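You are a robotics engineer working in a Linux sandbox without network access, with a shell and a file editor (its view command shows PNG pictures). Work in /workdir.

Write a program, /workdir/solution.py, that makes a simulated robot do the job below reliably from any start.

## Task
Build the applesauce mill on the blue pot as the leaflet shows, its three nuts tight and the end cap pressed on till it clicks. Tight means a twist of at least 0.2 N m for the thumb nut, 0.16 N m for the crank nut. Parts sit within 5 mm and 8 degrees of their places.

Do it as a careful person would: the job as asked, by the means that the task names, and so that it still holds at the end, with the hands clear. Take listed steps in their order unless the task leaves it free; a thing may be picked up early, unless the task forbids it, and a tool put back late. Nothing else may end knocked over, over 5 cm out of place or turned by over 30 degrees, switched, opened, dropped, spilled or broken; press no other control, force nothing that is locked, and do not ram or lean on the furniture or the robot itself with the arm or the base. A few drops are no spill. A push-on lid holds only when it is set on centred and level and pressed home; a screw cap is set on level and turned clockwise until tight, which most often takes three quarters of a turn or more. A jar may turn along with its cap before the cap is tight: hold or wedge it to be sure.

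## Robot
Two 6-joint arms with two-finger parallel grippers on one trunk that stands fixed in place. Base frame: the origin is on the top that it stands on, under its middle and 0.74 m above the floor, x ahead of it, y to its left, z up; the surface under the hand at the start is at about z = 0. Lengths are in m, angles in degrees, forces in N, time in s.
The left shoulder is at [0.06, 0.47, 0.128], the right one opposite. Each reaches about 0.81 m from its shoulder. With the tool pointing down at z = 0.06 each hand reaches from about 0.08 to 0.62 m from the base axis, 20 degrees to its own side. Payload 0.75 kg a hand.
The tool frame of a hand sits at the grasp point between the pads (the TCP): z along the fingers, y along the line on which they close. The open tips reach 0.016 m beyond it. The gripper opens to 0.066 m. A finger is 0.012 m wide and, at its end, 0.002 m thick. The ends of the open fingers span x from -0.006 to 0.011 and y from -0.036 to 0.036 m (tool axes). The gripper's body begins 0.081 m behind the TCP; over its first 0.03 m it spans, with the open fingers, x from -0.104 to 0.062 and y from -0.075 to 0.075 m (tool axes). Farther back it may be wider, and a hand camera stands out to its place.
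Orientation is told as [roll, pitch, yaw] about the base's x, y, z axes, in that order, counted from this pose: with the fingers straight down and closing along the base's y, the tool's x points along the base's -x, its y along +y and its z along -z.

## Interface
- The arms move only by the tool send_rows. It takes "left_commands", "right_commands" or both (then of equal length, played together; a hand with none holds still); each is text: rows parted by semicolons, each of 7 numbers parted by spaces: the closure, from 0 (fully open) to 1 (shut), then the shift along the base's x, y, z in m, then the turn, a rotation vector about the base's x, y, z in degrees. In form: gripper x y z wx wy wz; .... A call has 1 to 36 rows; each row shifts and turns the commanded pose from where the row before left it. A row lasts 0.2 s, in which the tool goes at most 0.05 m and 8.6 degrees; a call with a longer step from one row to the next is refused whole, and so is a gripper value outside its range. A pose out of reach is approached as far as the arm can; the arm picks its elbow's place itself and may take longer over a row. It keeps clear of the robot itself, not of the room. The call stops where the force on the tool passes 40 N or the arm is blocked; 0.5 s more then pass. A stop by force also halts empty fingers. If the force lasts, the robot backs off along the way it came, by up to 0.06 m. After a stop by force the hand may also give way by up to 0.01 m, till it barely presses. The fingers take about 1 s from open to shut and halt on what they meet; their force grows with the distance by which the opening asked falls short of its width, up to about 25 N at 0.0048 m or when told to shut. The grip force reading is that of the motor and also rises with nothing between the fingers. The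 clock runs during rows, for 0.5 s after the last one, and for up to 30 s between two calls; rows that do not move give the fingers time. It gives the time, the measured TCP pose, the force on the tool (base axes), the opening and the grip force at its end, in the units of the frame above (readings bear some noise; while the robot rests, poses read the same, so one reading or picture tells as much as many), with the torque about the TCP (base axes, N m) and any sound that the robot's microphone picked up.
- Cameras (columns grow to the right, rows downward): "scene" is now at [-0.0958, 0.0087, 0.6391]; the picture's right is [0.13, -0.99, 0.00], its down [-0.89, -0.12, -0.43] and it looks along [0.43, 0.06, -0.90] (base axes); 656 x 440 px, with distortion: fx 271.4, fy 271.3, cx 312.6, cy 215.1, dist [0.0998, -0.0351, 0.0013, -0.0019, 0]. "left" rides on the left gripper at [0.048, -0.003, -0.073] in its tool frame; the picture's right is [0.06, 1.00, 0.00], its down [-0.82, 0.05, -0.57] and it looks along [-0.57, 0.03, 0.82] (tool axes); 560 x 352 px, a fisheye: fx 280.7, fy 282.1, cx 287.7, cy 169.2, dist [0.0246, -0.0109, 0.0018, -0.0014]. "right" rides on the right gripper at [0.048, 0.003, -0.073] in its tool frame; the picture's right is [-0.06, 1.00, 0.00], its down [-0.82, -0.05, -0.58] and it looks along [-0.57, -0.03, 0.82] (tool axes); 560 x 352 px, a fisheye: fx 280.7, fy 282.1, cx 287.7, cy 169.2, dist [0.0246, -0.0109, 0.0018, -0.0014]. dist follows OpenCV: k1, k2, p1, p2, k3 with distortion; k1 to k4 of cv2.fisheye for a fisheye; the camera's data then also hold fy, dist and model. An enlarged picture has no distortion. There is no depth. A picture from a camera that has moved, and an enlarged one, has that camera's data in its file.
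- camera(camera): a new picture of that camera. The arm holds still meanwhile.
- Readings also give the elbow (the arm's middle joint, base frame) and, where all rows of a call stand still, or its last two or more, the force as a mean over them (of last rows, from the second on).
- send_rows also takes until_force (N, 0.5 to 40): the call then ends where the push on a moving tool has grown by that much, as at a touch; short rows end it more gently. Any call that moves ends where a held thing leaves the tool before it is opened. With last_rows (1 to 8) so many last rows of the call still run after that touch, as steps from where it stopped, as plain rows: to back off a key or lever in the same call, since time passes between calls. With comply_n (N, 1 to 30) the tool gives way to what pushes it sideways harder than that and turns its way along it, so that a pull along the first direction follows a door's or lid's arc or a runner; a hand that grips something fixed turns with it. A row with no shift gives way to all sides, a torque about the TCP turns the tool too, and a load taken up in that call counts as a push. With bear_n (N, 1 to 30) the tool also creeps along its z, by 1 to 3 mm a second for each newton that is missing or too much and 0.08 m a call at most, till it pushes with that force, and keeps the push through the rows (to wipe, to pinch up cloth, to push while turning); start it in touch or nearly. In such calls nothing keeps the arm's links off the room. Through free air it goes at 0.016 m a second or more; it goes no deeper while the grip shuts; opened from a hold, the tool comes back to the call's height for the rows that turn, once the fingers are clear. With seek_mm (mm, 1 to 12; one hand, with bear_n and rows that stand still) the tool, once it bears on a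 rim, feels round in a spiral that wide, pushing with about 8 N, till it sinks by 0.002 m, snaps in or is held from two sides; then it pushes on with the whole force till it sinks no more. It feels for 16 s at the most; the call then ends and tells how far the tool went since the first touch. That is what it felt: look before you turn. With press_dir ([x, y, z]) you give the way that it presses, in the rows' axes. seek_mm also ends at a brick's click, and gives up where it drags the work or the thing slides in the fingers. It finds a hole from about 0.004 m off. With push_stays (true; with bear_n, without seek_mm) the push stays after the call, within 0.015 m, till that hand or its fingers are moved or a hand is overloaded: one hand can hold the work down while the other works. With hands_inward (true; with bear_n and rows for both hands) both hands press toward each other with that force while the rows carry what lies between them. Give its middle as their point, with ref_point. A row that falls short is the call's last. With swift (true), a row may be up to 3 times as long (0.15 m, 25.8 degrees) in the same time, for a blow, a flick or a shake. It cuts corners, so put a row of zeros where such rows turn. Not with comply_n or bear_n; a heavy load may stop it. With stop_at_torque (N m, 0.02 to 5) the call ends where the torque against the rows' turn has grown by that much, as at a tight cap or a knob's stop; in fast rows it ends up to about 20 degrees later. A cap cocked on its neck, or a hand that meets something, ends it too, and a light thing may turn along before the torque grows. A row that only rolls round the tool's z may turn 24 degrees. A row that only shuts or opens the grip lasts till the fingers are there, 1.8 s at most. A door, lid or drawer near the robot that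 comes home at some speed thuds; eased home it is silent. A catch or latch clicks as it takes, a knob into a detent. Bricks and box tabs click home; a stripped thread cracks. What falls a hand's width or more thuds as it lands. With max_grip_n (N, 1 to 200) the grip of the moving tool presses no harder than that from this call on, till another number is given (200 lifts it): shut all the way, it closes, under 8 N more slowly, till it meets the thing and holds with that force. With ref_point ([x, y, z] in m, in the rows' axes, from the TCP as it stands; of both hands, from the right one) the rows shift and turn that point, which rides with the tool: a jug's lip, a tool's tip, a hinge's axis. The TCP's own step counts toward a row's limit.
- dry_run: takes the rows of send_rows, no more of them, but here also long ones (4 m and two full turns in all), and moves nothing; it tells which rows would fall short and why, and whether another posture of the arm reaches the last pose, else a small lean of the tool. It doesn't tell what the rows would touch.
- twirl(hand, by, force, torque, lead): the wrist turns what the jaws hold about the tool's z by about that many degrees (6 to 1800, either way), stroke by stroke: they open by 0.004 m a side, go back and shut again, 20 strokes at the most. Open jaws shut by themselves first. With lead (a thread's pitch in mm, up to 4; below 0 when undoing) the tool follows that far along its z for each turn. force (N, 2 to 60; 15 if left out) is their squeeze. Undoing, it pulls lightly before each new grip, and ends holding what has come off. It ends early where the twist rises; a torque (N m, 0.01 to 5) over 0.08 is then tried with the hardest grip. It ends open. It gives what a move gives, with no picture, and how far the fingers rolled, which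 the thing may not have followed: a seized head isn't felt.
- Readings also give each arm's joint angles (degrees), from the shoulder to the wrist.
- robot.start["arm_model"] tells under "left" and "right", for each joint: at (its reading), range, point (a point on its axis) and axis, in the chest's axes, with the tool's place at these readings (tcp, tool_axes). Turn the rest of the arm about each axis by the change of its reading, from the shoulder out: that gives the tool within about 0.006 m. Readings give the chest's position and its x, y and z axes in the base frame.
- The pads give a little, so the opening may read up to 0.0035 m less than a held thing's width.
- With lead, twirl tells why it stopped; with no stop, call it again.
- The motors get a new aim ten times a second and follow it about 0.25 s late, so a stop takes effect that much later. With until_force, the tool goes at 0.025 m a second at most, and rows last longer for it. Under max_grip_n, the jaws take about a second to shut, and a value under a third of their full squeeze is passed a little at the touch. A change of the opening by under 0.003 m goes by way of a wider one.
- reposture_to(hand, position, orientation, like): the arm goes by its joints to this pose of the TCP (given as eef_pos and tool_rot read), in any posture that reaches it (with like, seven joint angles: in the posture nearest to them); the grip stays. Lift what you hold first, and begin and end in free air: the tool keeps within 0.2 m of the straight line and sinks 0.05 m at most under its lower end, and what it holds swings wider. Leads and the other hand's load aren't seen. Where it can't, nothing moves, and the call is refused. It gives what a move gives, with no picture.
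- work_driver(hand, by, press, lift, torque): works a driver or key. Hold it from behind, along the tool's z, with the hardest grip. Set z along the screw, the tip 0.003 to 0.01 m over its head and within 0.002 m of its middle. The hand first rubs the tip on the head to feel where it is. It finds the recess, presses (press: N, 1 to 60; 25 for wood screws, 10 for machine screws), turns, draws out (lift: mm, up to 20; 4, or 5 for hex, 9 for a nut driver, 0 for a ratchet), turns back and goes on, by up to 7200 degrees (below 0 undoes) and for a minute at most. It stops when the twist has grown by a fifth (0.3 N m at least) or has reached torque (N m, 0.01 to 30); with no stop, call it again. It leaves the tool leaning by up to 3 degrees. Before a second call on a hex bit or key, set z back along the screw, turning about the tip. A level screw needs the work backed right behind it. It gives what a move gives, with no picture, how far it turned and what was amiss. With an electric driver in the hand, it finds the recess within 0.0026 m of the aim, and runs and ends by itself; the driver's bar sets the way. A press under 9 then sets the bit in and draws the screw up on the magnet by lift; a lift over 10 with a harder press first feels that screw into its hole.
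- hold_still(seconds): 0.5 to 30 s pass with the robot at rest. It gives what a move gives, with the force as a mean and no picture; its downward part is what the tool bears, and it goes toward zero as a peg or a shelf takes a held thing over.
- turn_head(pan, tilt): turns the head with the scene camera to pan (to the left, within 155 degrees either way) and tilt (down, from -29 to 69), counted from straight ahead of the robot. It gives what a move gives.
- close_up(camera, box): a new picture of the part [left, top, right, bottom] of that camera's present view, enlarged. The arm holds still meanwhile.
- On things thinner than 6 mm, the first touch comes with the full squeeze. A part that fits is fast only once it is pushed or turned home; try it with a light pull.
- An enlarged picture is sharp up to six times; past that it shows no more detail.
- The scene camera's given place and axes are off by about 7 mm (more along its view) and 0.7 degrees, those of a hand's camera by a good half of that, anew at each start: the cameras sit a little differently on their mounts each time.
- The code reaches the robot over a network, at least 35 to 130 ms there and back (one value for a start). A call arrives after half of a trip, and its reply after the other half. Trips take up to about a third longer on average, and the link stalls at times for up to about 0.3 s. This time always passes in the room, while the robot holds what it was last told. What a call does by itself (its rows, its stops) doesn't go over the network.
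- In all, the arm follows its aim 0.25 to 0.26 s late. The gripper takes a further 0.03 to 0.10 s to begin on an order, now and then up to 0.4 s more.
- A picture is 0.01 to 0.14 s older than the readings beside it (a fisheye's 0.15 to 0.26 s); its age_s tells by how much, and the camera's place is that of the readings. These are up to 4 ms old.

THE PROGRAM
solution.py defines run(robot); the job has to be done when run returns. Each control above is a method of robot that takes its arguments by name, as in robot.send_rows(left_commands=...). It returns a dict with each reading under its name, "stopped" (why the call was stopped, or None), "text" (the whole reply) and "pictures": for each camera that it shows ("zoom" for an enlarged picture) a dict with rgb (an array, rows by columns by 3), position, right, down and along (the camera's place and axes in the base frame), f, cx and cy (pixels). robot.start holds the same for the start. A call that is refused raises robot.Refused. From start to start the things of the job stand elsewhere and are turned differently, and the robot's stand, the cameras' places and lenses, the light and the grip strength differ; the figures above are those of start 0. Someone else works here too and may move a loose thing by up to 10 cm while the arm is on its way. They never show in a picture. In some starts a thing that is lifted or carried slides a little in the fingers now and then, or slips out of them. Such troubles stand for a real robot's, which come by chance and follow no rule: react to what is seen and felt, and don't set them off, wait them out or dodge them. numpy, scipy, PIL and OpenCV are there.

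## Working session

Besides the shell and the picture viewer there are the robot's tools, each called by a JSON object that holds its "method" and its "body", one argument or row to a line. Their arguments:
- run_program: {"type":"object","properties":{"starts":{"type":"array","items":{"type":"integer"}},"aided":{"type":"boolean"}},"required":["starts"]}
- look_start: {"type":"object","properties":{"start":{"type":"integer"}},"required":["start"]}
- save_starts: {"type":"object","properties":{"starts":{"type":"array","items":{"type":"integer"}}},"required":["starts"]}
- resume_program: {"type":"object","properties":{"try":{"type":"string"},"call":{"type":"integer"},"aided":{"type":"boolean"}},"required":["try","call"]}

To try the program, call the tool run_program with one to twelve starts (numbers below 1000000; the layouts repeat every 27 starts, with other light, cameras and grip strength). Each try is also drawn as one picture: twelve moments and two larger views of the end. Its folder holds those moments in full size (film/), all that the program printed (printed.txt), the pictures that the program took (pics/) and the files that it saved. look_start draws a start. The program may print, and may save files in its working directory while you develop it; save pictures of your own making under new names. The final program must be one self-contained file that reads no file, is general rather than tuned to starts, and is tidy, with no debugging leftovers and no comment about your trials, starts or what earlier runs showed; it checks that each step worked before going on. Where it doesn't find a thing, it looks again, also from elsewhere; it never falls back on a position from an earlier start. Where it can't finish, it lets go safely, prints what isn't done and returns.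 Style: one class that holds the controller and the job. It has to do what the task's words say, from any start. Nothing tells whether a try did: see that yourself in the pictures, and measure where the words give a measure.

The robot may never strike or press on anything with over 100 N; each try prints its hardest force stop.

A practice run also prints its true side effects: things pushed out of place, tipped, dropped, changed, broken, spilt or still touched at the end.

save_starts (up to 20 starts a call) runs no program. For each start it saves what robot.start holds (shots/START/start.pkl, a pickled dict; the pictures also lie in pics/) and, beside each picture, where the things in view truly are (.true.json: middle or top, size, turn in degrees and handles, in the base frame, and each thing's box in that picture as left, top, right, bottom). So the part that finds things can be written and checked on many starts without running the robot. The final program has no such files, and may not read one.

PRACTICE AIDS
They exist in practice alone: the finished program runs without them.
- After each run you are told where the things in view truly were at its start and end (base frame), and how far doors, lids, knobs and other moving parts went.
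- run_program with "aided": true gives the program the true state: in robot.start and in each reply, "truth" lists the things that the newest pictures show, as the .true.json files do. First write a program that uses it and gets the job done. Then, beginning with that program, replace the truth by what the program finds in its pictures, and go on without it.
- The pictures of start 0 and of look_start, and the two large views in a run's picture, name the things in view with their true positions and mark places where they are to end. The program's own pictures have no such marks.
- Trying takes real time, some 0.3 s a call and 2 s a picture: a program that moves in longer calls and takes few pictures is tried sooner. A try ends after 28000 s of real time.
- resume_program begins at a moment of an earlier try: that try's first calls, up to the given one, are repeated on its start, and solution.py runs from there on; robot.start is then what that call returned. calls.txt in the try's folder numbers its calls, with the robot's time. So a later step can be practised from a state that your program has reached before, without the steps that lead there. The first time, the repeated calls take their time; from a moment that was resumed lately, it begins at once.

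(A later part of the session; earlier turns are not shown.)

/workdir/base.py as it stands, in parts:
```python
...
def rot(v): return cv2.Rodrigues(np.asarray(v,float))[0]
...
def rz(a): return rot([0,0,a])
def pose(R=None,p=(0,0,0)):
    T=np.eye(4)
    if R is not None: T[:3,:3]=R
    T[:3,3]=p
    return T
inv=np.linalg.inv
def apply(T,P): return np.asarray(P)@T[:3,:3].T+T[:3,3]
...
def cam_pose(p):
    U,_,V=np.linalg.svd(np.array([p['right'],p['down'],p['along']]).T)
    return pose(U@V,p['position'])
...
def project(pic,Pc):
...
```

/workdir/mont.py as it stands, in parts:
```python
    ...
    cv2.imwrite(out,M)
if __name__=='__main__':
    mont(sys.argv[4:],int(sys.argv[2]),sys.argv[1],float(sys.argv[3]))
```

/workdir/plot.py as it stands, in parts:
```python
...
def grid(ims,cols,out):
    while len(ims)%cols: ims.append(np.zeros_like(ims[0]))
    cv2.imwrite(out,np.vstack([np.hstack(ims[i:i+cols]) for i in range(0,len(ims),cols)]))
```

View /workdir/v/a.jpg

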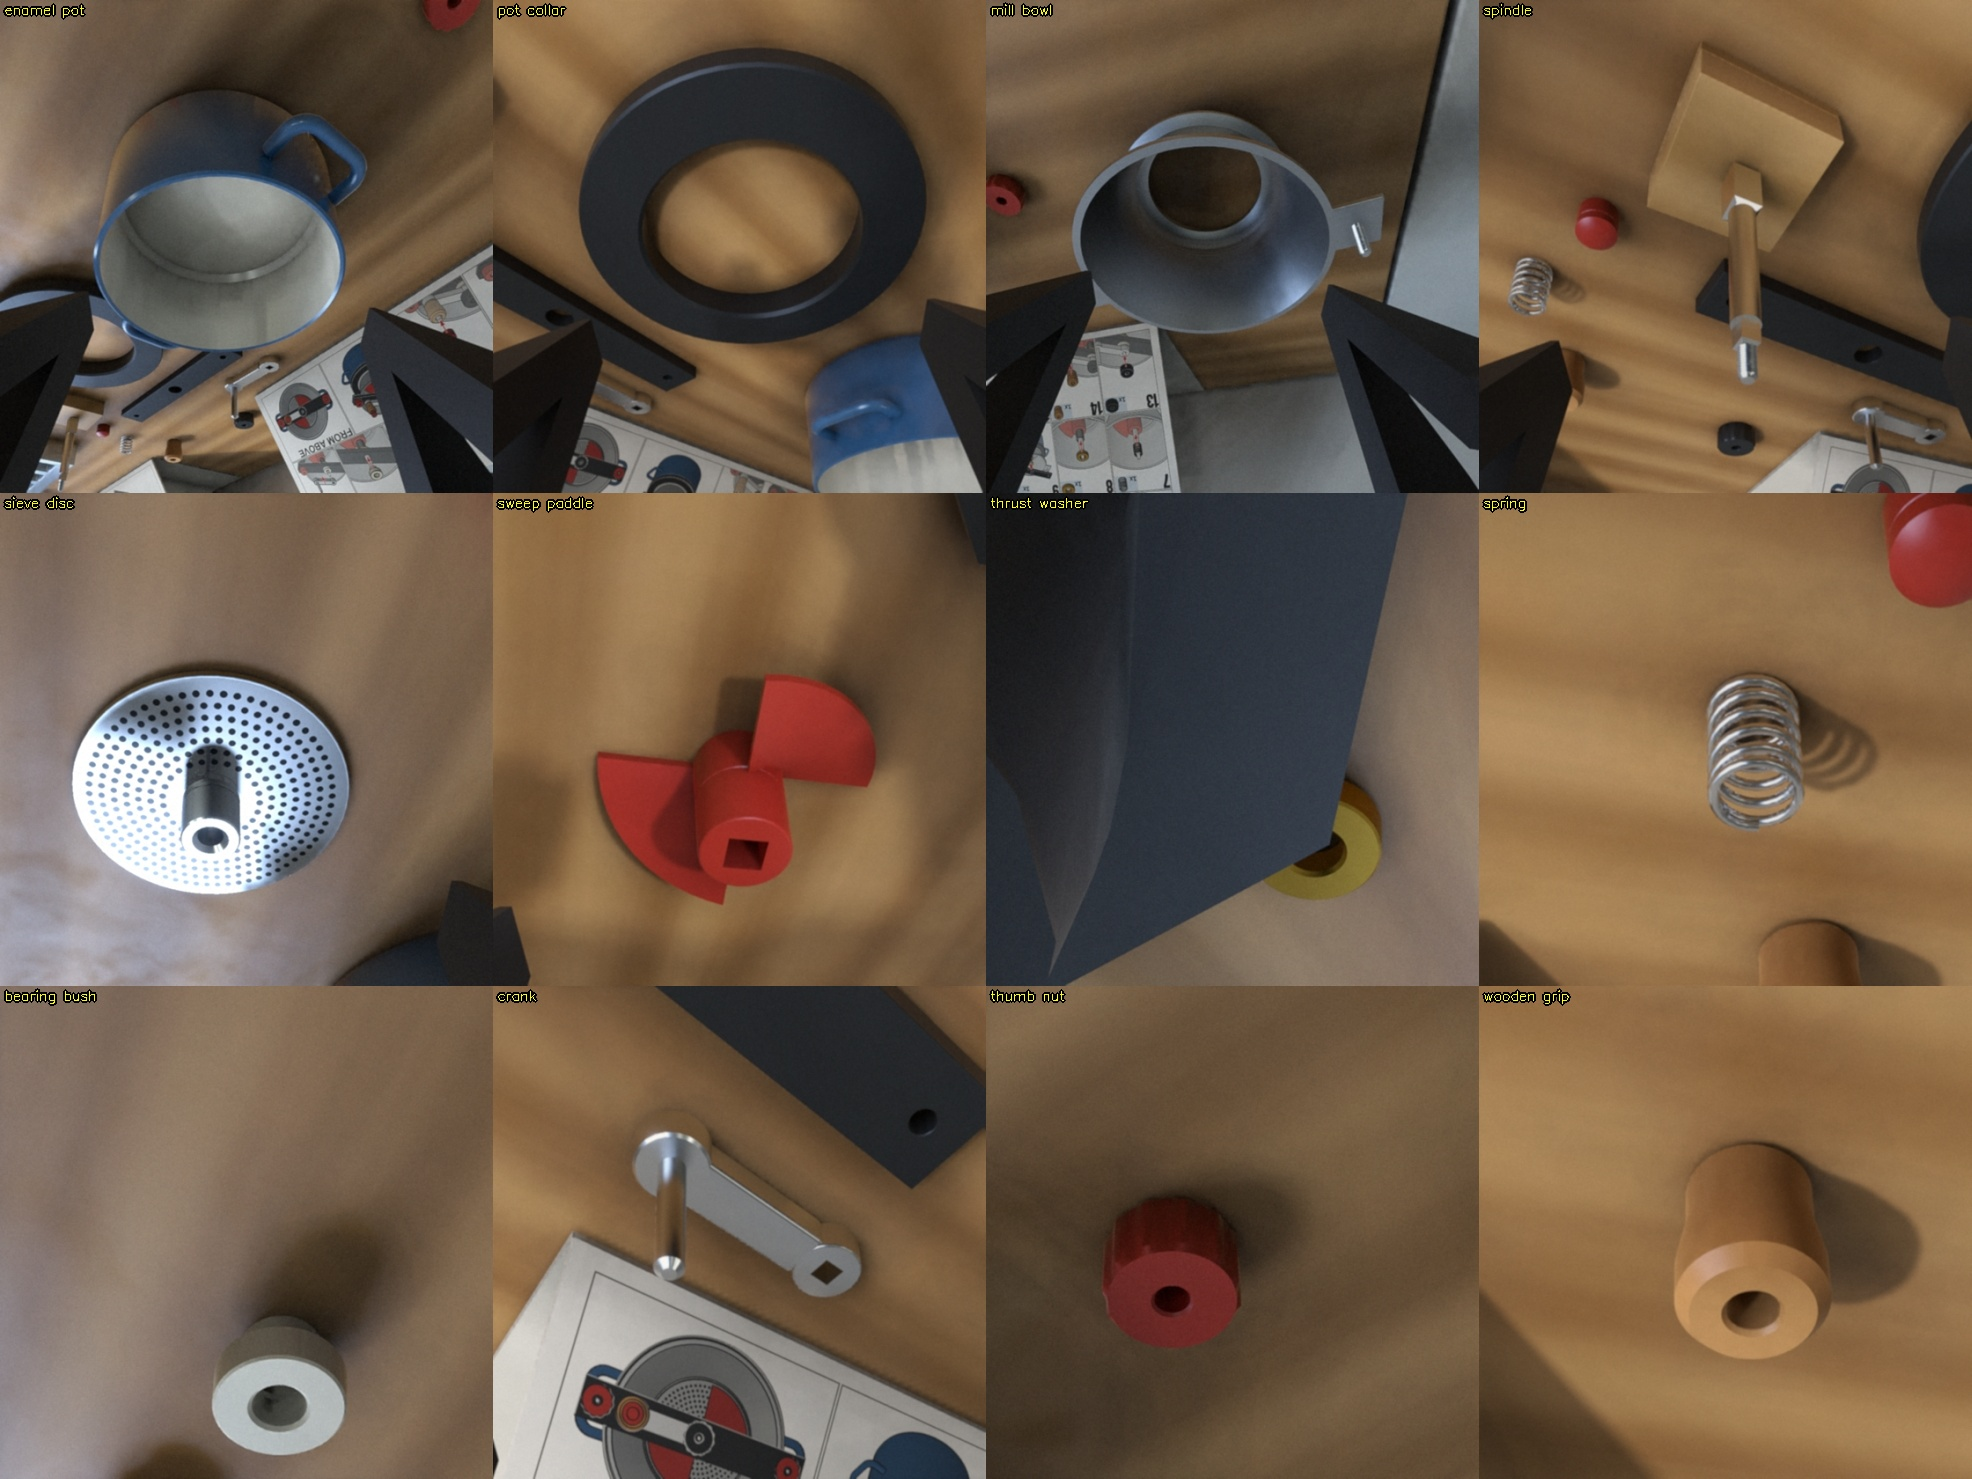

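View /workdir/v/b.jpg

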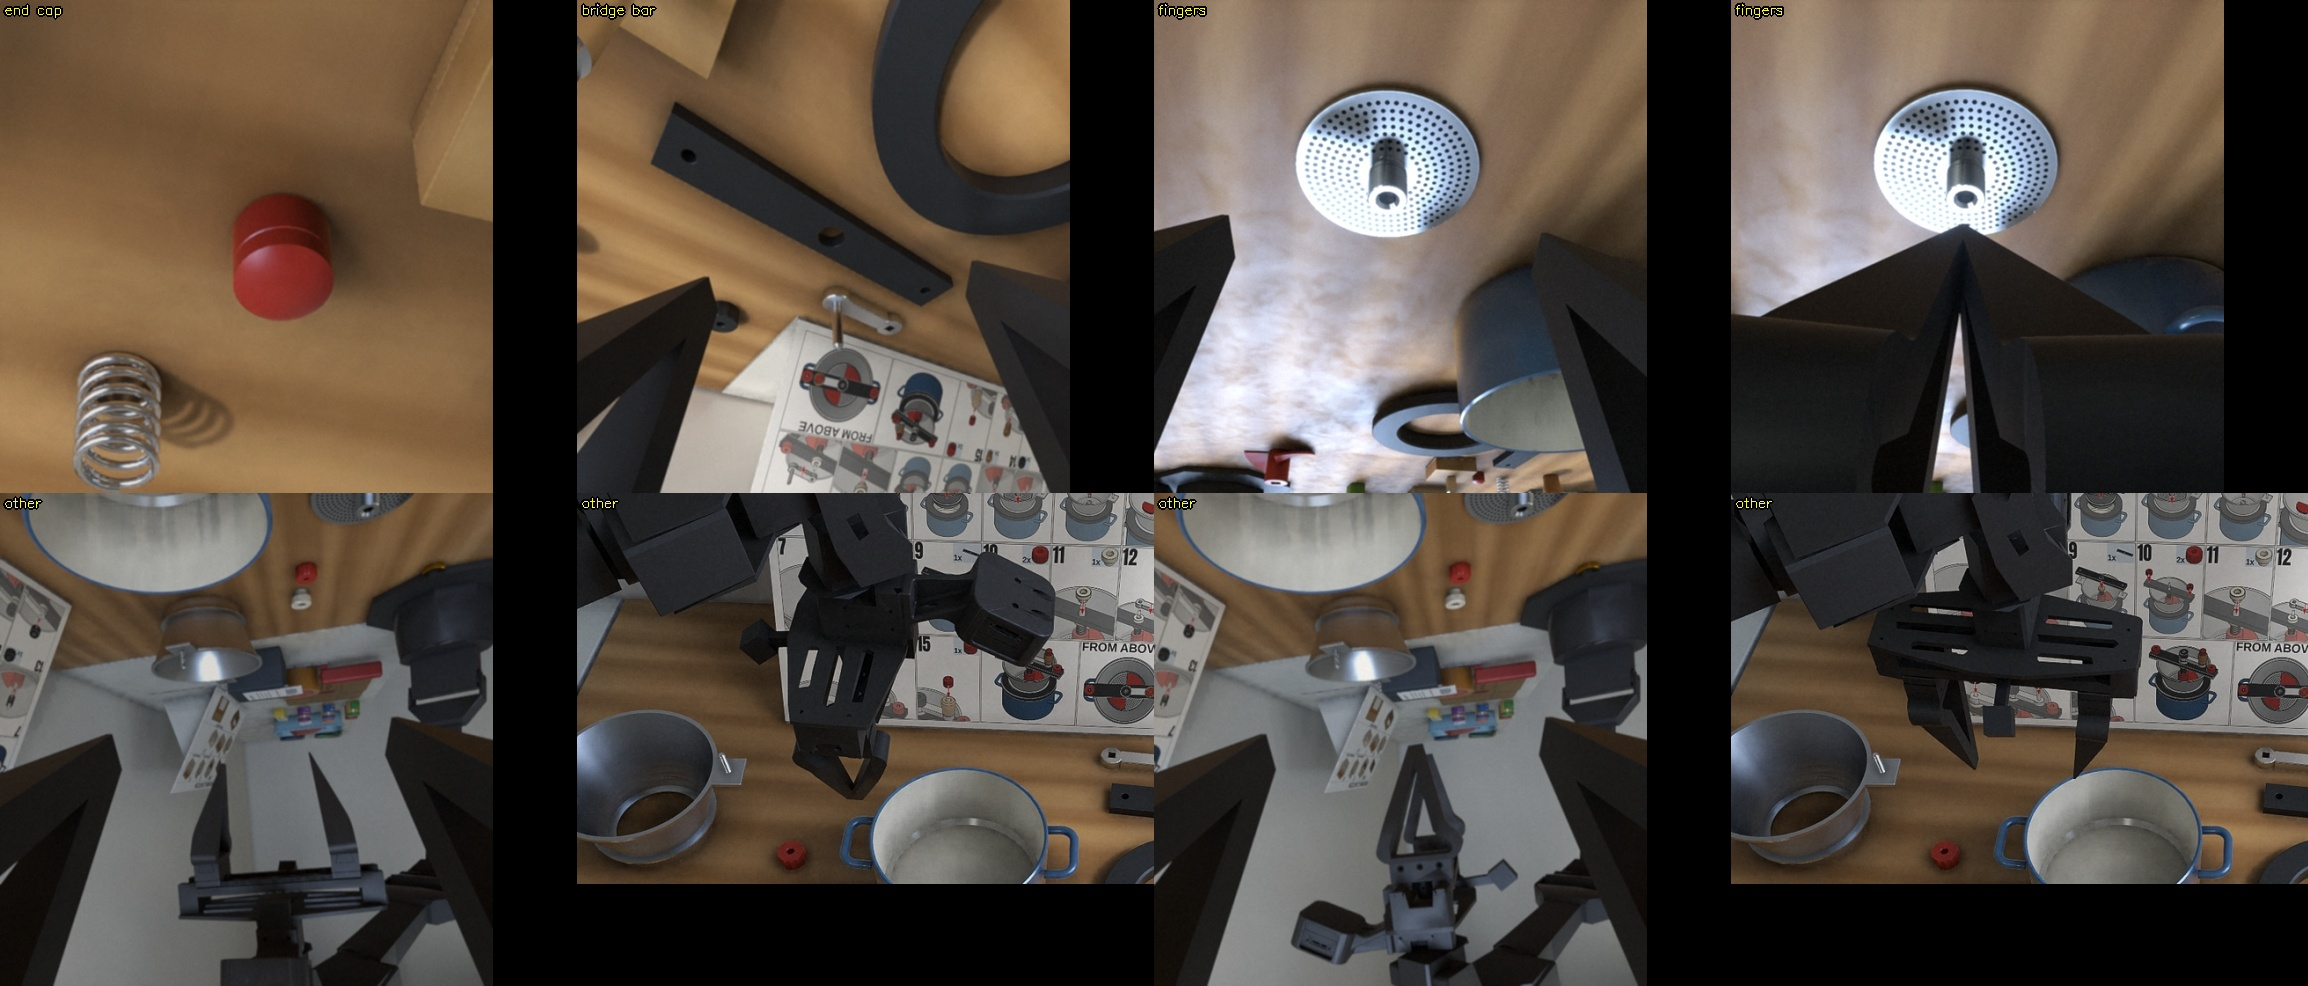

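```bash
cd /workdir
cat > vis.py <<'E'
from base import *
from scipy.spatial import ConvexHull
def lathe(*profile,at=(0,0)): return ('lathe',np.array(profile,float)/1000,np.array([*at,0])/1000)
def wire(points): return ('wire',np.array(points,float)/1000,None)
def hull(points): return ('hull',np.unique(ConvexHull(np.array(points,float)/1000).equations.round(7),axis=0),None)
def ring(x,y,z,r):
    a=np.linspace(0,2*np.pi,25); return wire(np.c_[x+r*1.005*np.cos(a),y+r*1.005*np.sin(a),z+0*a])
def square(x0,x1,y,z): return wire([(x0,-y,z),(x1,-y,z),(x1,y,z),(x0,y,z),(x0,-y,z)])
def box(x0,x1,y,z0,z1):
    posts=[[(x,s,z0),(x,s,z1)] for x in (x0,x1) for s in (-y,y)]
    return [hull(np.vstack(posts)),square(x0,x1,y,z0),square(x0,x1,y,z1),*map(wire,posts)]
def unit(v): return v/(np.linalg.norm(v,axis=-1,keepdims=True)+1e-12)
def outline(shape,eye,step,ref=None):
    P,D,Q=[],[],[]
    for (kind,pts,at),(_,rp,_) in zip(shape,ref or shape):
        if kind=='wire':
            for a,b,l in zip(pts,pts[1:],np.linalg.norm(np.diff(rp,axis=0),axis=1)):
                n=int(l/step)+1; p=a+(np.arange(n)[:,None]+.5)/n*(b-a)
                P.append(p);Q.append(p);D.append(np.tile(unit(b-a),(n,1)))
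        elif kind=='lathe':
            side=np.roll(pts,-1,0)-pts; out=unit(side)[:,::-1]*[1,-1]
            rs=np.roll(rp,-1,0)-rp; ro=unit(rs)
            e=eye-at; er,ea=np.hypot(*e[:2]),np.arctan2(e[1],e[0])
            for i,(r,z) in enumerate(pts):
                if rp[i,0]>0 and ro[i]@ro[i-1]<.92:
                    n=int(np.clip(2*np.pi*rp[i,0]/step,10,200)); a=np.arange(n)*2*np.pi/n
                    rad=np.c_[np.cos(a),np.sin(a),0*a]; p=at+r*rad+[0,0,z]; o=unit(out[i]+out[i-1])*1.5e-4
                    P.append(p);Q.append(p+o[0]*rad+[0,0,o[1]]);D.append(np.c_[-rad[:,1],rad[:,0],0*a])
                if abs(ro[i,1])>.3 and rp[i,0]+rs[i,0]>0 and ro[i,1]>0:
                    c=(r+out[i,1]/out[i,0]*(z-e[2]))/max(er,1e-6); c0=(rp[i,0]-ro[i,0]/ro[i,1]*(rp[i,1]-e[2]))/max(er,1e-6)
                    n=int(np.hypot(*rs[i])/step+.5)
                    if abs(c0)<.95 and n:
                        for a in ea+np.arccos(np.clip(c,-1,1))*np.array([1,-1]):
                            B=np.array([[np.cos(a),np.sin(a),0],[0,0,1]])
                            p=at+(pts[i]+(np.arange(n)[:,None]+.5)/n*side[i])@B
                            P.append(p);Q.append(p+1.5e-4*out[i]@B);D.append(np.tile(unit(side[i]@B),(n,1)))
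    return np.vstack(P),np.vstack(D),np.vstack(Q)
def hides(shape,Q,eye):
    hid=np.zeros(len(Q),bool); ray=eye-Q
    with np.errstate(all='ignore'):
      for kind,pts,at in shape:
        if kind=='hull':
            s=ray@pts[:,:3].T; t=-(Q@pts[:,:3].T+pts[:,3]+1.5e-4)/s
            hid|=np.where(s<0,t,0).max(1).clip(0)<np.where(s>=0,t,1).min(1).clip(None,1)
        elif kind=='lathe':
            q=Q-at; r,z=pts.T; dr,dz=(np.roll(pts,-1,0)-pts).T; dz=np.where(abs(dz)<1e-6,1e-6,dz)
            u=r+(q[:,2:]-z)*dr/dz; v=ray[:,2:]*dr/dz
            a=(ray[:,:2]**2).sum(1)[:,None]-v*v; b=(ray*q)[:,:2].sum(1)[:,None]-u*v; c=(q[:,:2]**2).sum(1)[:,None]-u*u
            root=np.sqrt(b*b-a*c)
            for t in ((-b+root)/a,(-b-root)/a):
                f=(q[:,2:]+t*ray[:,2:]-z)/dz
                hid|=((t>0)&(t<1)&(f>=0)&(f<=1)).any(1)
    return hid
def twist(x): return pose(rot(x[3:]),x[:3])
def prep(pic):
    if 'img' not in pic:
        pic['img']=cv2.GaussianBlur(np.log(pic['rgb'].astype(np.float32)+25),(0,0),1.0)
    return pic['img']
def edge_maps(pic,blur):
    key=('maps',blur)
    if key not in pic:
        img=prep(pic); gx,gy=cv2.Sobel(img,-1,1,0,scale=1/8),cv2.Sobel(img,-1,0,1,scale=1/8)
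        c,s=(gx*gx-gy*gy).mean(2),(2*gx*gy).mean(2)
        c,s=cv2.blur(c,(3,3)),cv2.blur(s,(3,3)); m=np.hypot(c,s)+1e-12; w=m/(m+.015**2)
        maps=[]
        for k in range(12):
            a=2*np.pi*k/12; e=(w*np.clip((c*np.cos(a)+s*np.sin(a))/m,0,1)**3).astype(np.float32)
            e=cv2.GaussianBlur(cv2.dilate(e,cv2.getStructuringElement(cv2.MORPH_ELLIPSE,(2*blur+1,)*2)),(0,0),blur*.6+.3)
            maps.append(e)
        pic[key]=np.array(maps)-.5*np.mean(maps,0)
    return pic[key]
def image_of(pic,T,P,D):
    u=project(pic,apply(T,P)); t=unit(project(pic,apply(T,P+1e-4*D))-u)
    return u,t[:,::-1]*[1,-1]
def shift_scores(pic,u,n,W,blur):
    maps=np.pad(edge_maps(pic,blur),((0,0),(2*W+1,)*2,(2*W+1,)*2)); h,w=pic['rgb'].shape[:2]
    k=np.round(np.arctan2(n[:,1],n[:,0])/np.pi*12).astype(int)%12; S=np.zeros((2*W+1,2*W+1),np.float32)
    for (x,y),j in zip(np.round(u).astype(int),k):
        if -W<=x<w+W and -W<=y<h+W: S+=maps[j,y+W+1:y+3*W+2,x+W+1:x+3*W+2]
    return S/len(u)
def edges_near(pic,u,n,W,floor=.006):
    s=np.arange(-W-1.5,W+1.6,.5); t=n[:,::-1]*[1,-1]; img=prep(pic); prof=0
    for o in (-2,0,2):
        m=((u+o*t)[:,None]+s[:,None]*n[:,None]).astype(np.float32); prof=prof+cv2.remap(img,m,None,cv2.INTER_CUBIC,borderMode=cv2.BORDER_REPLICATE)/3
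    g=np.sqrt(((prof[:,2:]-prof[:,:-2])**2).mean(2)); a,b,c=g[:,:-2],g[:,1:-1],g[:,2:]
    off=s[2:-2]+.25*(a-c)/np.minimum(a-2*b+c,-1e-9); peak=(b>=a)&(b>c)&(b>floor)
    st=b*b/(b*b+.02**2)*peak
    j=(st*b**.3*np.exp(-2*(s[2:-2]/W)**2)).argmax(1); i=np.arange(len(u))
    h,w=img.shape[:2]; ins=(u[:,0]>3)&(u[:,0]<w-4)&(u[:,1]>3)&(u[:,1]<h-4)
    return np.where(peak[i,j],off[i,j],0),st[i,j]*ins
def jac(pic,T,P):
    u=project(pic,apply(T,P)); return np.stack([(project(pic,apply(T@twist(e*1e-6),P))-u)/1e-6 for e in np.eye(6)],2)
def match(pic,shape,T0,C,others=()):
    px=T0[2,3]/pic['f']
    def samples(T):
        eye=inv(T)[:3,3]; P,D,Q=outline(shape,eye,4*px); ok=~hides(shape,Q,eye)
        for sh,To in others: ok&=~hides(sh,apply(inv(To)@T,Q),inv(To)[:3,3])
        return P[ok],D[ok]
    P,D=samples(T0)
    if len(P)<12: return None
    u,n=image_of(pic,T0,P,D); J=jac(pic,T0,P); Jm=J.mean(0); Cu=Jm@C@Jm.T+np.eye(2)
    K=C@Jm.T@inv(Cu); Jn=np.einsum('ij,ijk->ik',n,J); rest=np.sqrt(np.einsum('ij,jk,ik->i',Jn,C-K@Jm@C,Jn).mean())
    W=int(min(3.5*np.sqrt(Cu.diagonal().max()),220)); blur=int(np.clip(rest*.5,1,3))
    k=slice(None,None,len(u)//250+1); S=shift_scores(pic,u[k],n[k],W,blur); g=np.stack(np.meshgrid(*[np.arange(-W,W+1)]*2),2)
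    S=S-.006*np.einsum('abi,ij,abj->ab',g,inv(Cu),g); x=K@g.reshape(-1,2)[S.argmax()]
    Ci=inv(C)
    for it,w in enumerate([max(3,blur*4)]*3+[max(3,blur*2)]*3+[3,3,2,2,2]):
        T=T0@twist(x)
        if it in (0,6):
            P,D=samples(T)
            if len(P)<12: return None
        u,n=image_of(pic,T,P,D); off,st=edges_near(pic,u,n,w); Jn=np.einsum('ij,ijk->ik',n,jac(pic,T,P))
        wt=st/(1+(off/(w*.35))**2)**2; sig2=.3**2+(1e-4/px)**2; wn=wt*min(1,40/len(wt))/sig2
        H=Jn.T@(wn[:,None]*Jn); b=Jn.T@(wn*off)+H@x; x=np.linalg.solve(H+Ci,b)
    hh,ww=pic['rgb'].shape[:2]; ins=(u[:,0]>3)&(u[:,0]<ww-4)&(u[:,1]>3)&(u[:,1]<hh-4)
    return dict(T=T0@twist(x),x=x,H=H,b=b,q=(st*(abs(off)<1.2)).sum()/max(ins.sum(),1),seen=ins.mean(),score=S.max(),u=u,n=n,off=off,wt=wt)
def draw(pic,ms,size=480,crop=True):
    im=pic['rgb'][...,::-1]; U=np.vstack([m['u'] for m in ms]); 
    if crop: c=(U.min(0)+U.max(0))/2; s=size/((U.max(0)-U.min(0)).max()*1.15)
    else: c=np.array(im.shape[1::-1])/2; s=size/im.shape[1]
    A=np.array([[s,0,size/2-s*c[0]],[0,s,size/2-s*c[1]]]); im=cv2.warpAffine(im,A,(size,size),flags=cv2.INTER_CUBIC); im=((im/255)**.75*255).astype(np.uint8)
    for m in ms:
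        for p,w in zip(m['u'],m['wt']): cv2.circle(im,tuple(map(int,np.clip(A@[*p,1],-1e4,1e4)*16)),14,(0,255,0) if w>.25 else (255,0,255),-1,cv2.LINE_AA,4)
    return im
E
cat > shapes.py <<'E'
from vis import *
def blade(s,a0,a1,R,r0,z0,gx,gy):
    a=np.radians(np.linspace(a0,a1,13)); xy=np.vstack([[r0*np.cos(a[0]),r0*np.sin(a[0])],np.c_[R*np.cos(a),R*np.sin(a)],[r0*np.cos(a[-1]),r0*np.sin(a[-1])]])
    p=np.c_[s*xy,z0+xy@[gx/45,gy/45]]
    return [wire(p),hull(np.vstack([p-[0,0,.3],p-[0,0,2]]))]
def handle(s,x,y,z,r):
    return [wire([(s*76,-y-k*r,z),(s*(x-7),-y-k*r,z)]) for k in (1,-1)]+[wire([(s*76,y+k*r,z),(s*(x-7),y+k*r,z)]) for k in (1,-1)]+[wire([(s*(x+k*r),-y+7,z),(s*(x+k*r),y-7,z)]) for k in (1,-1)]
M={
'enamel pot':(lambda a,b,c,d,x,y,z,r:[lathe((0,0),(75,0),(77,2),(77,80),(a,80),(a,b),(c,d),(0,d)),*handle(1,x,y,z,r),*handle(-1,x,y,z,r)],[74,8,69,3,102.5,22,66,4]),
'pot collar':(lambda a,b,c,d:[lathe((a,0),(72,0),(72,b),(82,b),(82,c),(d,18),(a,18))],[55,9,17,81]),
'mill bowl':(lambda ri,rf,zf,rg,zg,rc,zc,H,rt,rb,zl,sx,ty,tz:[lathe((ri,0),(rf,0),(rf,zf),(rg,zf),(rg,zg),(rc,zc),(77,H-3),(78,H-3),(78,H),(rt,H),(rb,zc),(rb,zl),(ri,zl)),*box(77,104,ty,tz-3,tz),*box(-104,-77,ty,tz-3,tz),*[lathe((0,tz),(3,tz),(3,99.5),(1.5,101),(0,101),at=(s*sx,0)) for s in (1,-1)]],[42,53,12,61,15,54,18,80,74.5,49,3,90,15,78]),
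'sieve disc':(lambda t,r,c,h,z:[lathe((0,0),(47.5,0),(47.5,t),(r,t),(r,22),(c,22),(h,z),(h,4),(0,4))],[2.5,9,5.7,4.2,20.5]),
'spindle':(lambda a,r,b,s,c,t,d,e:[*box(-5.5,5.5,5.5,15,a),lathe((0,a),(r,a),(r,b),(0,b)),*box(-s,s,s,b,c),lathe((0,c),(t,c),(t,d),(e,109),(0,109)),*box(-28,28,28,-5,15)],[35,5,88,3.5,96,3,107.5,1.5]),
'sweep paddle':(lambda r,s,a0,a1,z0,gx,gy:[lathe((0,0),(r,0),(r,40),(0,40)),square(-s,s,s,40.01),*blade(1,a0,a1,45,r,z0,gx,gy),*blade(-1,a0,a1,45,r,z0,gx,gy)],[13,6,0,90,9,-6,6]),
'spring':(lambda a:[lathe((a,0),(9,0),(9,23),(a,23))],[7.4]),
'thrust washer':(lambda a,b,c,d:[lathe((a,0),(13,0),(13,7-d),(13-d,7),(b,7),(a,c))],[5.5,6.5,6,.6]),
'bridge bar':(lambda x,a,b:[*box(-104,104,16,0,10),ring(x,0,10,a),ring(-x,0,10,a),ring(0,0,10,b)],[90,3.8,8.5]),
'bearing bush':(lambda a,b,c,d,r,z:[lathe((a,0),(r,0),(r,z),(13,z),(13,18-d),(13-d,18),(b,18),(a,c))],[5.3,6,17,.6,8,9]),
'crank':(lambda x0,x1,t,w,ta,s,r,r1,c,z,t1:[lathe((0,0),(11,0),(11,t),(0,t),at=(x0,0)),square(x0-s,x0+s,s,t+.01),*box(x0+8,x1-7,w,0,ta),lathe((0,0),(r1,0),(r1,t1),(r,t1),(r,z),(c,50),(0,50),at=(x1,0))],[-30,30,9,8,8,3.8,4,11,2,48,9]),
'wooden grip':(lambda a,r0,z0,r1,z1,z2,r2,b:[lathe((a,0),(r0,0),(r0,z0),(r1,z1),(r1,z2),(r2,31),(b,31),(a,30.3))],[4.5,11,8,13.2,22,28,10.5,5]),
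'thumb nut':(lambda a,r,rb:[lathe((a,0),(rb,0),(r,14),(a,14))],[3.3,12.3,12.6]),
'crank nut':(lambda a,r,rb:[lathe((a,0),(rb,0),(r,15),(a,15))],[3.3,13.3,13.6]),
'end cap':(lambda z,r,zr:[lathe((0,0),(r,0),(9,z),(5,15.4),(0,16)),ring(0,0,zr,9.05)],[14,9,7]),
}
E
cat > geo.py <<'E'
import sys,json,os; from shapes import *; from plot import grid
np.set_printoptions(precision=2,suppress=True,linewidth=160)
PAR=json.load(open('par.json')) if os.path.exists('par.json') else {}
par=lambda n:np.array(PAR[n] if n in PAR and len(PAR[n])==len(M[n][1]) else M[n][1],float)
runs=['009_start14','009_start3','007_start0','007_start4','007_start7']
def true_pose(t): return pose(rz(np.radians(t['yaw'])),[*t['centre'][:2],t['foot_top_z'][0]])
def views(name):
    out=[]
    for r in runs:
        D=pickle.load(open(f'runs/{r}/log.pkl','rb')); ts=[t for t in D['truth'] if t['name']==name]; k=0
        for e in D['log']:
            if e['tag']==name:
                sc=e.get('cam','scene')=='scene'; t=ts[k] if sc else ts[-1]; k+=sc
                T=inv(cam_pose(e['pic']))@true_pose(t); R=T[:3,:3].T; p=inv(T)[:3,3]
                A=np.block([[R,np.cross(np.eye(3),p)@R],[0*R,R]])
                C=A@np.diag(np.array([.005]*3+[.008]*3 if sc else [.008]*3+[.04]*3)**2)@A.T+np.diag([1e-7]*3+[1e-8,1e-8,1e-4])
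                out.append([e['pic'],T,C,sc])
    return out
if __name__=='__main__':
  ims=[]
  for name in [n for n in M if any(a in n for a in sys.argv[2:])]:
    V=views(name); p=par(name); f=M[name][0]
    for it in range(int(sys.argv[1])+1):
        sh=f(*p); ms=[match(v[0],sh,v[1],v[2]) for v in V]
        if it==int(sys.argv[1]): break
        A=np.eye(len(p))*2.; B=np.zeros(len(p)); w=[8,6,4,3,2.5,2,2,2,2][it+max(0,6-int(sys.argv[1]))]
        for v,m in zip(V,ms):
            if m['q']<.5*np.median([k['q'] for k in ms]): continue
            pic,T=v[0],m['T']; eye=inv(T)[:3,3]; px=T[2,3]/pic['f']; P,D,Q=outline(sh,eye,3*px); ok=~hides(sh,Q,eye)
            u,n=image_of(pic,T,P[ok],D[ok]); off,st=edges_near(pic,u,n,w); wt=st/(1+(off/w/.5)**2)**2
            Jp=np.stack([((project(pic,apply(T,outline(f(*(p+.01*e)),eye,3*px,sh)[0][ok]))-u)*n).sum(1)/.01 for e in np.eye(len(p))],1)
            Jx=np.einsum('ij,ijk->ik',n,jac(pic,T,P[ok])); Hx=inv(Jx.T@(wt[:,None]*Jx)+inv(v[2])); X=Jp.T@(wt[:,None]*Jx)
            A+=Jp.T@(wt[:,None]*Jp)-X@Hx@X.T; B+=Jp.T@(wt*off)-X@Hx@(Jx.T@(wt*off)-inv(v[2])@m['x'])
        p=p+np.linalg.solve(A,B)
    PAR[name]=list(p); print(name,dict(zip(f.__code__.co_varnames,map(float,p.round(2)))),np.array([m['q'] for m in ms]))
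    pick=[0,[i for i,v in enumerate(V) if not v[3]][-1 if 'washer' in name else 0]]
    ims+=[draw(V[i][0],[ms[i]]) for i in pick]
  json.dump(PAR,open('par.json','w')); grid(ims,4,'v/a.jpg')
E
time python3 geo.py 6 pot bowl spindle paddle crank 
```

```text
enamel pot {'a': 74.62, 'b': 9.59, 'c': 69.87, 'd': 4.82, 'x': 101.39, 'y': 22.55, 'z': 64.95, 'r': 3.62} [0.68 0.48 0.52 0.65 0.71 0.71 0.63 0.66 0.65]
pot collar {'a': 54.08, 'b': 7.69, 'c': 17.83, 'd': 82.06} [0.77 0.76 0.72 0.33 0.73 0.76 0.71]
mill bowl {'ri': 41.71, 'rf': 53.25, 'zf': 11.65, 'rg': 60.54, 'zg': 15.92, 'rc': 53.99, 'zc': 18.54, 'H': 78.4, 'rt': 74.91, 'rb': 49.82, 'zl': 0.08, 'sx': 90.1, 'ty': 15.32, 'tz': 77.55} [0.57 0.4  0.36 0.63 0.53 0.53 0.59 0.58 0.54]
spindle {'a': 35.76, 'r': 5.02, 'b': 89.38, 's': 3.36, 'c': 97.43, 't': 3.06, 'd': 109.46, 'e': 2.31} [0.82 0.75 0.8  0.47 0.76 0.8  0.72]
sweep paddle {'r': 14.03, 's': 5.97, 'a0': -0.59, 'a1': 89.43, 'z0': 7.07, 'gx': -4.49, 'gy': 10.92} [0.62 0.61 0.64 0.54 0.67 0.66 0.71]
crank {'x0': -29.41, 'x1': 31.05, 't': 9.35, 'w': 7.75, 'ta': 8.77, 's': 3.64, 'r': 3.9, 'r1': 11.05, 'c': 1.96, 'z': 47.67, 't1': 8.59} [0.77 0.72 0.76 0.57 0.75 0.79 0.78]
crank nut {'a': 3.2, 'r': 13.1, 'rb': 13.18} [0.81 0.69 0.81 0.45 0.87 0.83 0.86]
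real	0m27.794s
user	0m26.275s
sys	0m1.463s
```

View /workdir/v/a.jpg

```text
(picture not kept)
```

```bash
cd /workdir; python3 - <<'E'
s=open('vis.py').read()
a=s.index('def prep'); b=s.index('def draw')
s=s[:a]+'''def prep(pic):
    if 'img' not in pic:
        pic['img']=cv2.GaussianBlur(pic['rgb'].astype(np.float32),(0,0),.8)
    return pic['img']
def edge_maps(pic,blur):
    key=('maps',blur)
    if key not in pic:
        if 'thin' not in pic:
            img=prep(pic); base=cv2.blur(img,(5,5))+25
            gx,gy=cv2.Sobel(img,-1,1,0,scale=1/8)/base,cv2.Sobel(img,-1,0,1,scale=1/8)/base
            c,s=[cv2.GaussianBlur(a.mean(2),(0,0),.7) for a in (gx*gx-gy*gy,2*gx*gy)]
            m=np.hypot(c,s)+1e-12; w=m/(m+.015**2)*(m/cv2.dilate(m,np.ones((3,3))))**2
            pic['thin']=[(w*np.clip((c*np.cos(a)+s*np.sin(a))/m,0,1)**3).astype(np.float32) for a in np.arange(12)*np.pi/6]
        disc=cv2.getStructuringElement(cv2.MORPH_ELLIPSE,(2*blur+1,)*2)
        maps=np.array([cv2.GaussianBlur(cv2.dilate(e,disc),(0,0),blur*.6+.6) for e in pic['thin']])
        pic[key]=maps-.5*maps.mean(0)
    return pic[key]
def image_of(pic,T,P,D):
    u=project(pic,apply(T,P)); t=unit(project(pic,apply(T,P+1e-4*D))-u)
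    return u,t[:,::-1]*[1,-1]
def bins(n): return np.round(np.arctan2(n[:,1],n[:,0])/np.pi*12).astype(int)%12
def shift_scores(pic,u,n,W,blur):
    maps=edge_maps(pic,blur); h,w=maps.shape[1:]; S=np.zeros((2*W+1,2*W+1),np.float32)
    for (x,y),j in zip(np.round(u).astype(int)-W,bins(n)):
        x0,y0,x1,y1=max(x,0),max(y,0),min(x+2*W+1,w),min(y+2*W+1,h)
        if x0<x1 and y0<y1: S[y0-y:y1-y,x0-x:x1-x]+=maps[j,y0:y1,x0:x1]
    return S/len(u)
def edges_near(pic,u,n,W,floor=.006):
    s=np.arange(-W-1,W+1.1,.5); t=n[:,::-1]*[1,-1]; img=prep(pic); prof=0
    for o in (-1.5,0,1.5):
        m=((u+o*t)[:,None]+s[:,None]*n[:,None]).astype(np.float32); prof=prof+cv2.remap(img,m,None,cv2.INTER_CUBIC,borderMode=cv2.BORDER_REPLICATE)/3
    d=prof[:,2:]-prof[:,:-2]; g=np.sqrt((d*d).mean(2)); a,b,c=g[:,:-2],g[:,1:-1],g[:,2:]
    rel=np.sqrt(((d/(prof[:,1:-1]+25))**2).mean(2))[:,1:-1]
    off=s[2:-2]+.25*(a-c)/np.minimum(a-2*b+c,-1e-9); peak=(b>=a)&(b>c)&(rel>floor)
    st=rel*rel/(rel*rel+.02**2)*peak
    j=(st*rel**.3*np.exp(-2*(s[2:-2]/W)**2)).argmax(1); i=np.arange(len(u))
    h,w=img.shape[:2]; ins=(u[:,0]>3)&(u[:,0]<w-4)&(u[:,1]>3)&(u[:,1]<h-4)
    return np.where(peak[i,j],off[i,j],0),st[i,j]*ins
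def jac(pic,T,P):
    u=project(pic,apply(T,P)); return np.stack([(project(pic,apply(T@twist(e*1e-6),P))-u)/1e-6 for e in np.eye(6)],2)
RNG=np.random.default_rng(0)
def match(pic,shape,T0,C,others=()):
    px=T0[2,3]/pic['f']; hh,ww=pic['rgb'].shape[:2]
    def samples(T):
        eye=inv(T)[:3,3]; P,D,Q=outline(shape,eye,4*px); ok=~hides(shape,Q,eye)
        for sh,To in others: ok&=~hides(sh,apply(inv(To)@T,Q),inv(To)[:3,3])
        return P[ok],D[ok]
    P,D=samples(T0)
    if len(P)<12: return None
    k=slice(None,None,len(P)//300+1); P,D=P[k],D[k]
    u,n=image_of(pic,T0,P,D); J=jac(pic,T0,P); Jm=J.mean(0); Cu=Jm@C@Jm.T+np.eye(2)*2
    K=C@Jm.T@inv(Cu); Jn=np.einsum('ij,ijk->ik',n,J); rest=np.sqrt(np.einsum('ij,jk,ik->i',Jn,C-K@Jm@C,Jn).mean())
    W=int(min(3.5*np.sqrt(Cu.diagonal().max()),220)); blur=1 if rest<3 else 3
    S=shift_scores(pic,u,n,W,blur); g=np.stack(np.meshgrid(*[np.arange(-W,W+1)]*2),2)
    S=S-.004*np.einsum('abi,ij,abj->ab',g,inv(Cu),g); x=K@g.reshape(-1,2)[S.argmax()]
    Ci=inv(C); cloud=inv(Ci+Jm.T@Jm/(1+rest)**2)
    for b in [blur]*4+[1]*3+[0]*4:
        X=x+RNG.standard_normal((300,6))@np.linalg.cholesky(cloud+1e-14*np.eye(6)).T
        T=T0@twist(x); u,n=image_of(pic,T,P,D); U=np.round(u+np.einsum('ijk,sk->sij',J,X-x)).astype(int)
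        sc=edge_maps(pic,b)[bins(n),U[...,1].clip(0,hh-1),U[...,0].clip(0,ww-1)].mean(1)-.002*np.einsum('si,ij,sj->s',X,Ci,X)
        top=X[np.argsort(-sc)[:30]]; cloud=.3*cloud+.7*(top-x).T@(top-x)/30; x=top.mean(0)
    P,D=samples(T0@twist(x))
    if len(P)<12: return None
    for w in [3,3,2,2,2]:
        T=T0@twist(x)
        u,n=image_of(pic,T,P,D); off,st=edges_near(pic,u,n,w); Jn=np.einsum('ij,ijk->ik',n,jac(pic,T,P))
        wt=st/(1+(off/(w*.5))**2)**2; sig2=.3**2+(1e-4/px)**2; wn=wt*min(1,40/len(wt))/sig2
        H=Jn.T@(wn[:,None]*Jn); b=Jn.T@(wn*off)+H@x; x=np.linalg.solve(H+Ci,b)
    ins=(u[:,0]>3)&(u[:,0]<ww-4)&(u[:,1]>3)&(u[:,1]<hh-4)
    return dict(T=T0@twist(x),x=x,H=H,b=b,q=(st*(abs(off)<1.2)).sum()/max(ins.sum(),1),seen=ins.mean(),count=ins.sum(),score=S.max(),u=u,n=n,off=off,wt=wt)
'''+s[b:]
open('vis.py','w').write(s)
s=open('shapes.py').read()
a=s.index('def blade'); b=s.index("'sieve disc'")
s=s[:a]+'''def blade(s,R,r0,z0,z1):
    a=np.radians(np.r_[0,np.linspace(0,90,13),90]); r=np.r_[r0,[R]*13,r0]
    p=np.c_[s*r*np.cos(a),s*r*np.sin(a),z0+(z1-z0)*a/a[-1]]
    return [wire(p),*[hull(np.vstack([q-[0,0,.5],q-[0,0,2]])) for q in [np.vstack([p[i:i+4],p[[i,i+3]]*[r0/R,r0/R,1]]) for i in (1,4,7,10)]]]
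def handle(s,x,y,z,r):
    return [wire([(s*77,t*y+k*r,z),(s*(x-7),t*y+k*r,z)]) for k in (1,-1) for t in (1,-1)]+[wire([(s*(x+k*r),-y+7,z),(s*(x+k*r),y-7,z)]) for k in (1,-1)]
M={
'enamel pot':(lambda a,za,b,c,d,e,zo,x,y,z,r:[lathe((0,0),(77-e,0),(77,e),(77,zo),(a,za),(a,b),(c,d),(0,d)),*handle(1,x,y,z,r),*handle(-1,x,y,z,r)],[74.5,79.5,9,69.5,4,5,79,101.4,22.5,65,3.8]),
'pot collar':(lambda a,b,c,d,e:[lathe((a,0),(72,0),(72,b),(e,b),(e,c),(d,c))],[54,8,17.5,54,82]),
'mill bowl':(lambda ri,rg,zg,rc,zc,H,rt,rb,zl,sx,ty,tz,ro,e:[lathe((ri,0),(53,0),(53,zg-3),(rg,zg-3),(rg,zg),(rc,zc),(ro,H-2),(ro,H),(rt,H),(rb,zc),(rb,zl),(ri,zl)),*box(77,104,ty,tz-3,tz),*box(-104,-77,ty,tz-3,tz),*[lathe((0,tz),(3,tz),(3,e),(0,101),at=(s*sx,0)) for s in (1,-1)]],[42,61,15,54,18,79,74.8,49,2,90,15,78.5,78,100]),
'''+s[b:]
import re
s=re.sub(r"'sweep paddle'.*\n","'sweep paddle':(lambda r,s,z0,z1,R:[lathe((0,0),(r,0),(r,40),(0,40)),square(-s,s,s,40.01),*blade(1,R,r,z0,z1),*blade(-1,R,r,z0,z1)],[14,6,3,18,45]),\n",s)
open('shapes.py','w').write(s)
E
rm par.json; time python3 geo.py 7 "" ; python3 geo.py 0 enamel bowl paddle sieve bush grip >/dev/null; python3 -c "
import cv2; cv2.imwrite('v/a.jpg',cv2.resize(cv2.imread('v/a.jpg'),None,fx=.85,fy=.85,interpolation=cv2.INTER_AREA))"
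```

```text
enamel pot {'a': 73.51, 'za': 79.33, 'b': 10.11, 'c': 68.98, 'd': 5.27, 'e': 6.01, 'zo': 79.23, 'x': 100.1, 'y': 23.02, 'z': 63.89, 'r': 3.88} [0.86 0.87 0.84 0.84 0.87 0.89 0.88 0.89 0.84]
pot collar {'a': 53.86, 'b': 7.26, 'c': 16.76, 'd': 53.77, 'e': 82.47} [0.95 0.84 0.92 0.93 0.92 0.95 0.92]
mill bowl {'ri': 40.93, 'rg': 59.09, 'zg': 9.41, 'rc': 49.1, 'zc': 8.09, 'H': 75.48, 'rt': 74.8, 'rb': 48.93, 'zl': 0.14, 'sx': 90.35, 'ty': 15.79, 'tz': 74.93, 'ro': 79.16, 'e': 95.85} [0.74 0.78 0.75 0.72 0.79 0.78 0.72 0.72 0.74]
sieve disc {'t': 2.43, 'r': 9.93, 'c': 6.16, 'h': 4.41, 'z': 19.54} [0.85 0.84 0.85 0.78 0.91 0.91 0.88 0.76 0.87]
spindle {'a': 35.78, 'r': 5.04, 'b': 89.26, 's': 3.36, 'c': 97.28, 't': 3.02, 'd': 109.21, 'e': 2.32} [0.86 0.76 0.82 0.84 0.79 0.85 0.8 ]
sweep paddle {'r': 14.44, 's': 6.08, 'z0': 2.87, 'z1': 19.72, 'R': 45.44} [0.88 0.8  0.8  0.87 0.84 0.84 0.84]
spring {'a': 7.53} [0.82 0.68 0.66 0.76 0.65 0.64 0.6 ]
thrust washer {'a': 5.76, 'b': 6.43, 'c': 5.97, 'd': 0.51} [0.69 0.56 0.92 0.91 0.91 0.88 0.89]
bridge bar {'x': 90.28, 'a': 3.57, 'b': 8.33} [0.98 0.97 0.99 0.97 0.96 0.97 0.96]
bearing bush {'a': 5.32, 'b': 6.1, 'c': 17.16, 'd': 0.5, 'r': 7.6, 'z': 9.63} [0.9  0.88 0.78 0.91 0.84 0.78 0.91]
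crank {'x0': -29.28, 'x1': 31.25, 't': 9.35, 'w': 7.74, 'ta': 8.82, 's': 3.74, 'r': 3.96, 'r1': 11.06, 'c': 1.99, 'z': 47.81, 't1': 8.66} [0.79 0.75 0.76 0.78 0.76 0.82 0.79]
wooden grip {'a': 4.58, 'r0': 11.39, 'z0': 8.82, 'r1': 13.6, 'z1': 19.83, 'z2': 27.95, 'r2': 11.07, 'b': 5.47} [0.86 0.74 0.8  0.68 0.74 0.74 0.78]
thumb nut {'a': 3.28, 'r': 12.14, 'rb': 12.44} [0.74 0.85 0.67 0.7  0.73 0.74 0.77 0.88 0.79 0.8  0.73 0.76]
crank nut {'a': 3.18, 'r': 13.08, 'rb': 13.15} [0.81 0.71 0.82 0.75 0.87 0.84 0.83]
end cap {'z': 13.18, 'r': 8.77, 'zr': 7.65} [0.57 0.76 0.84 0.77 0.9  0.85 0.92]
real	0m47.481s
user	0m46.706s
sys	0m0.979s
```

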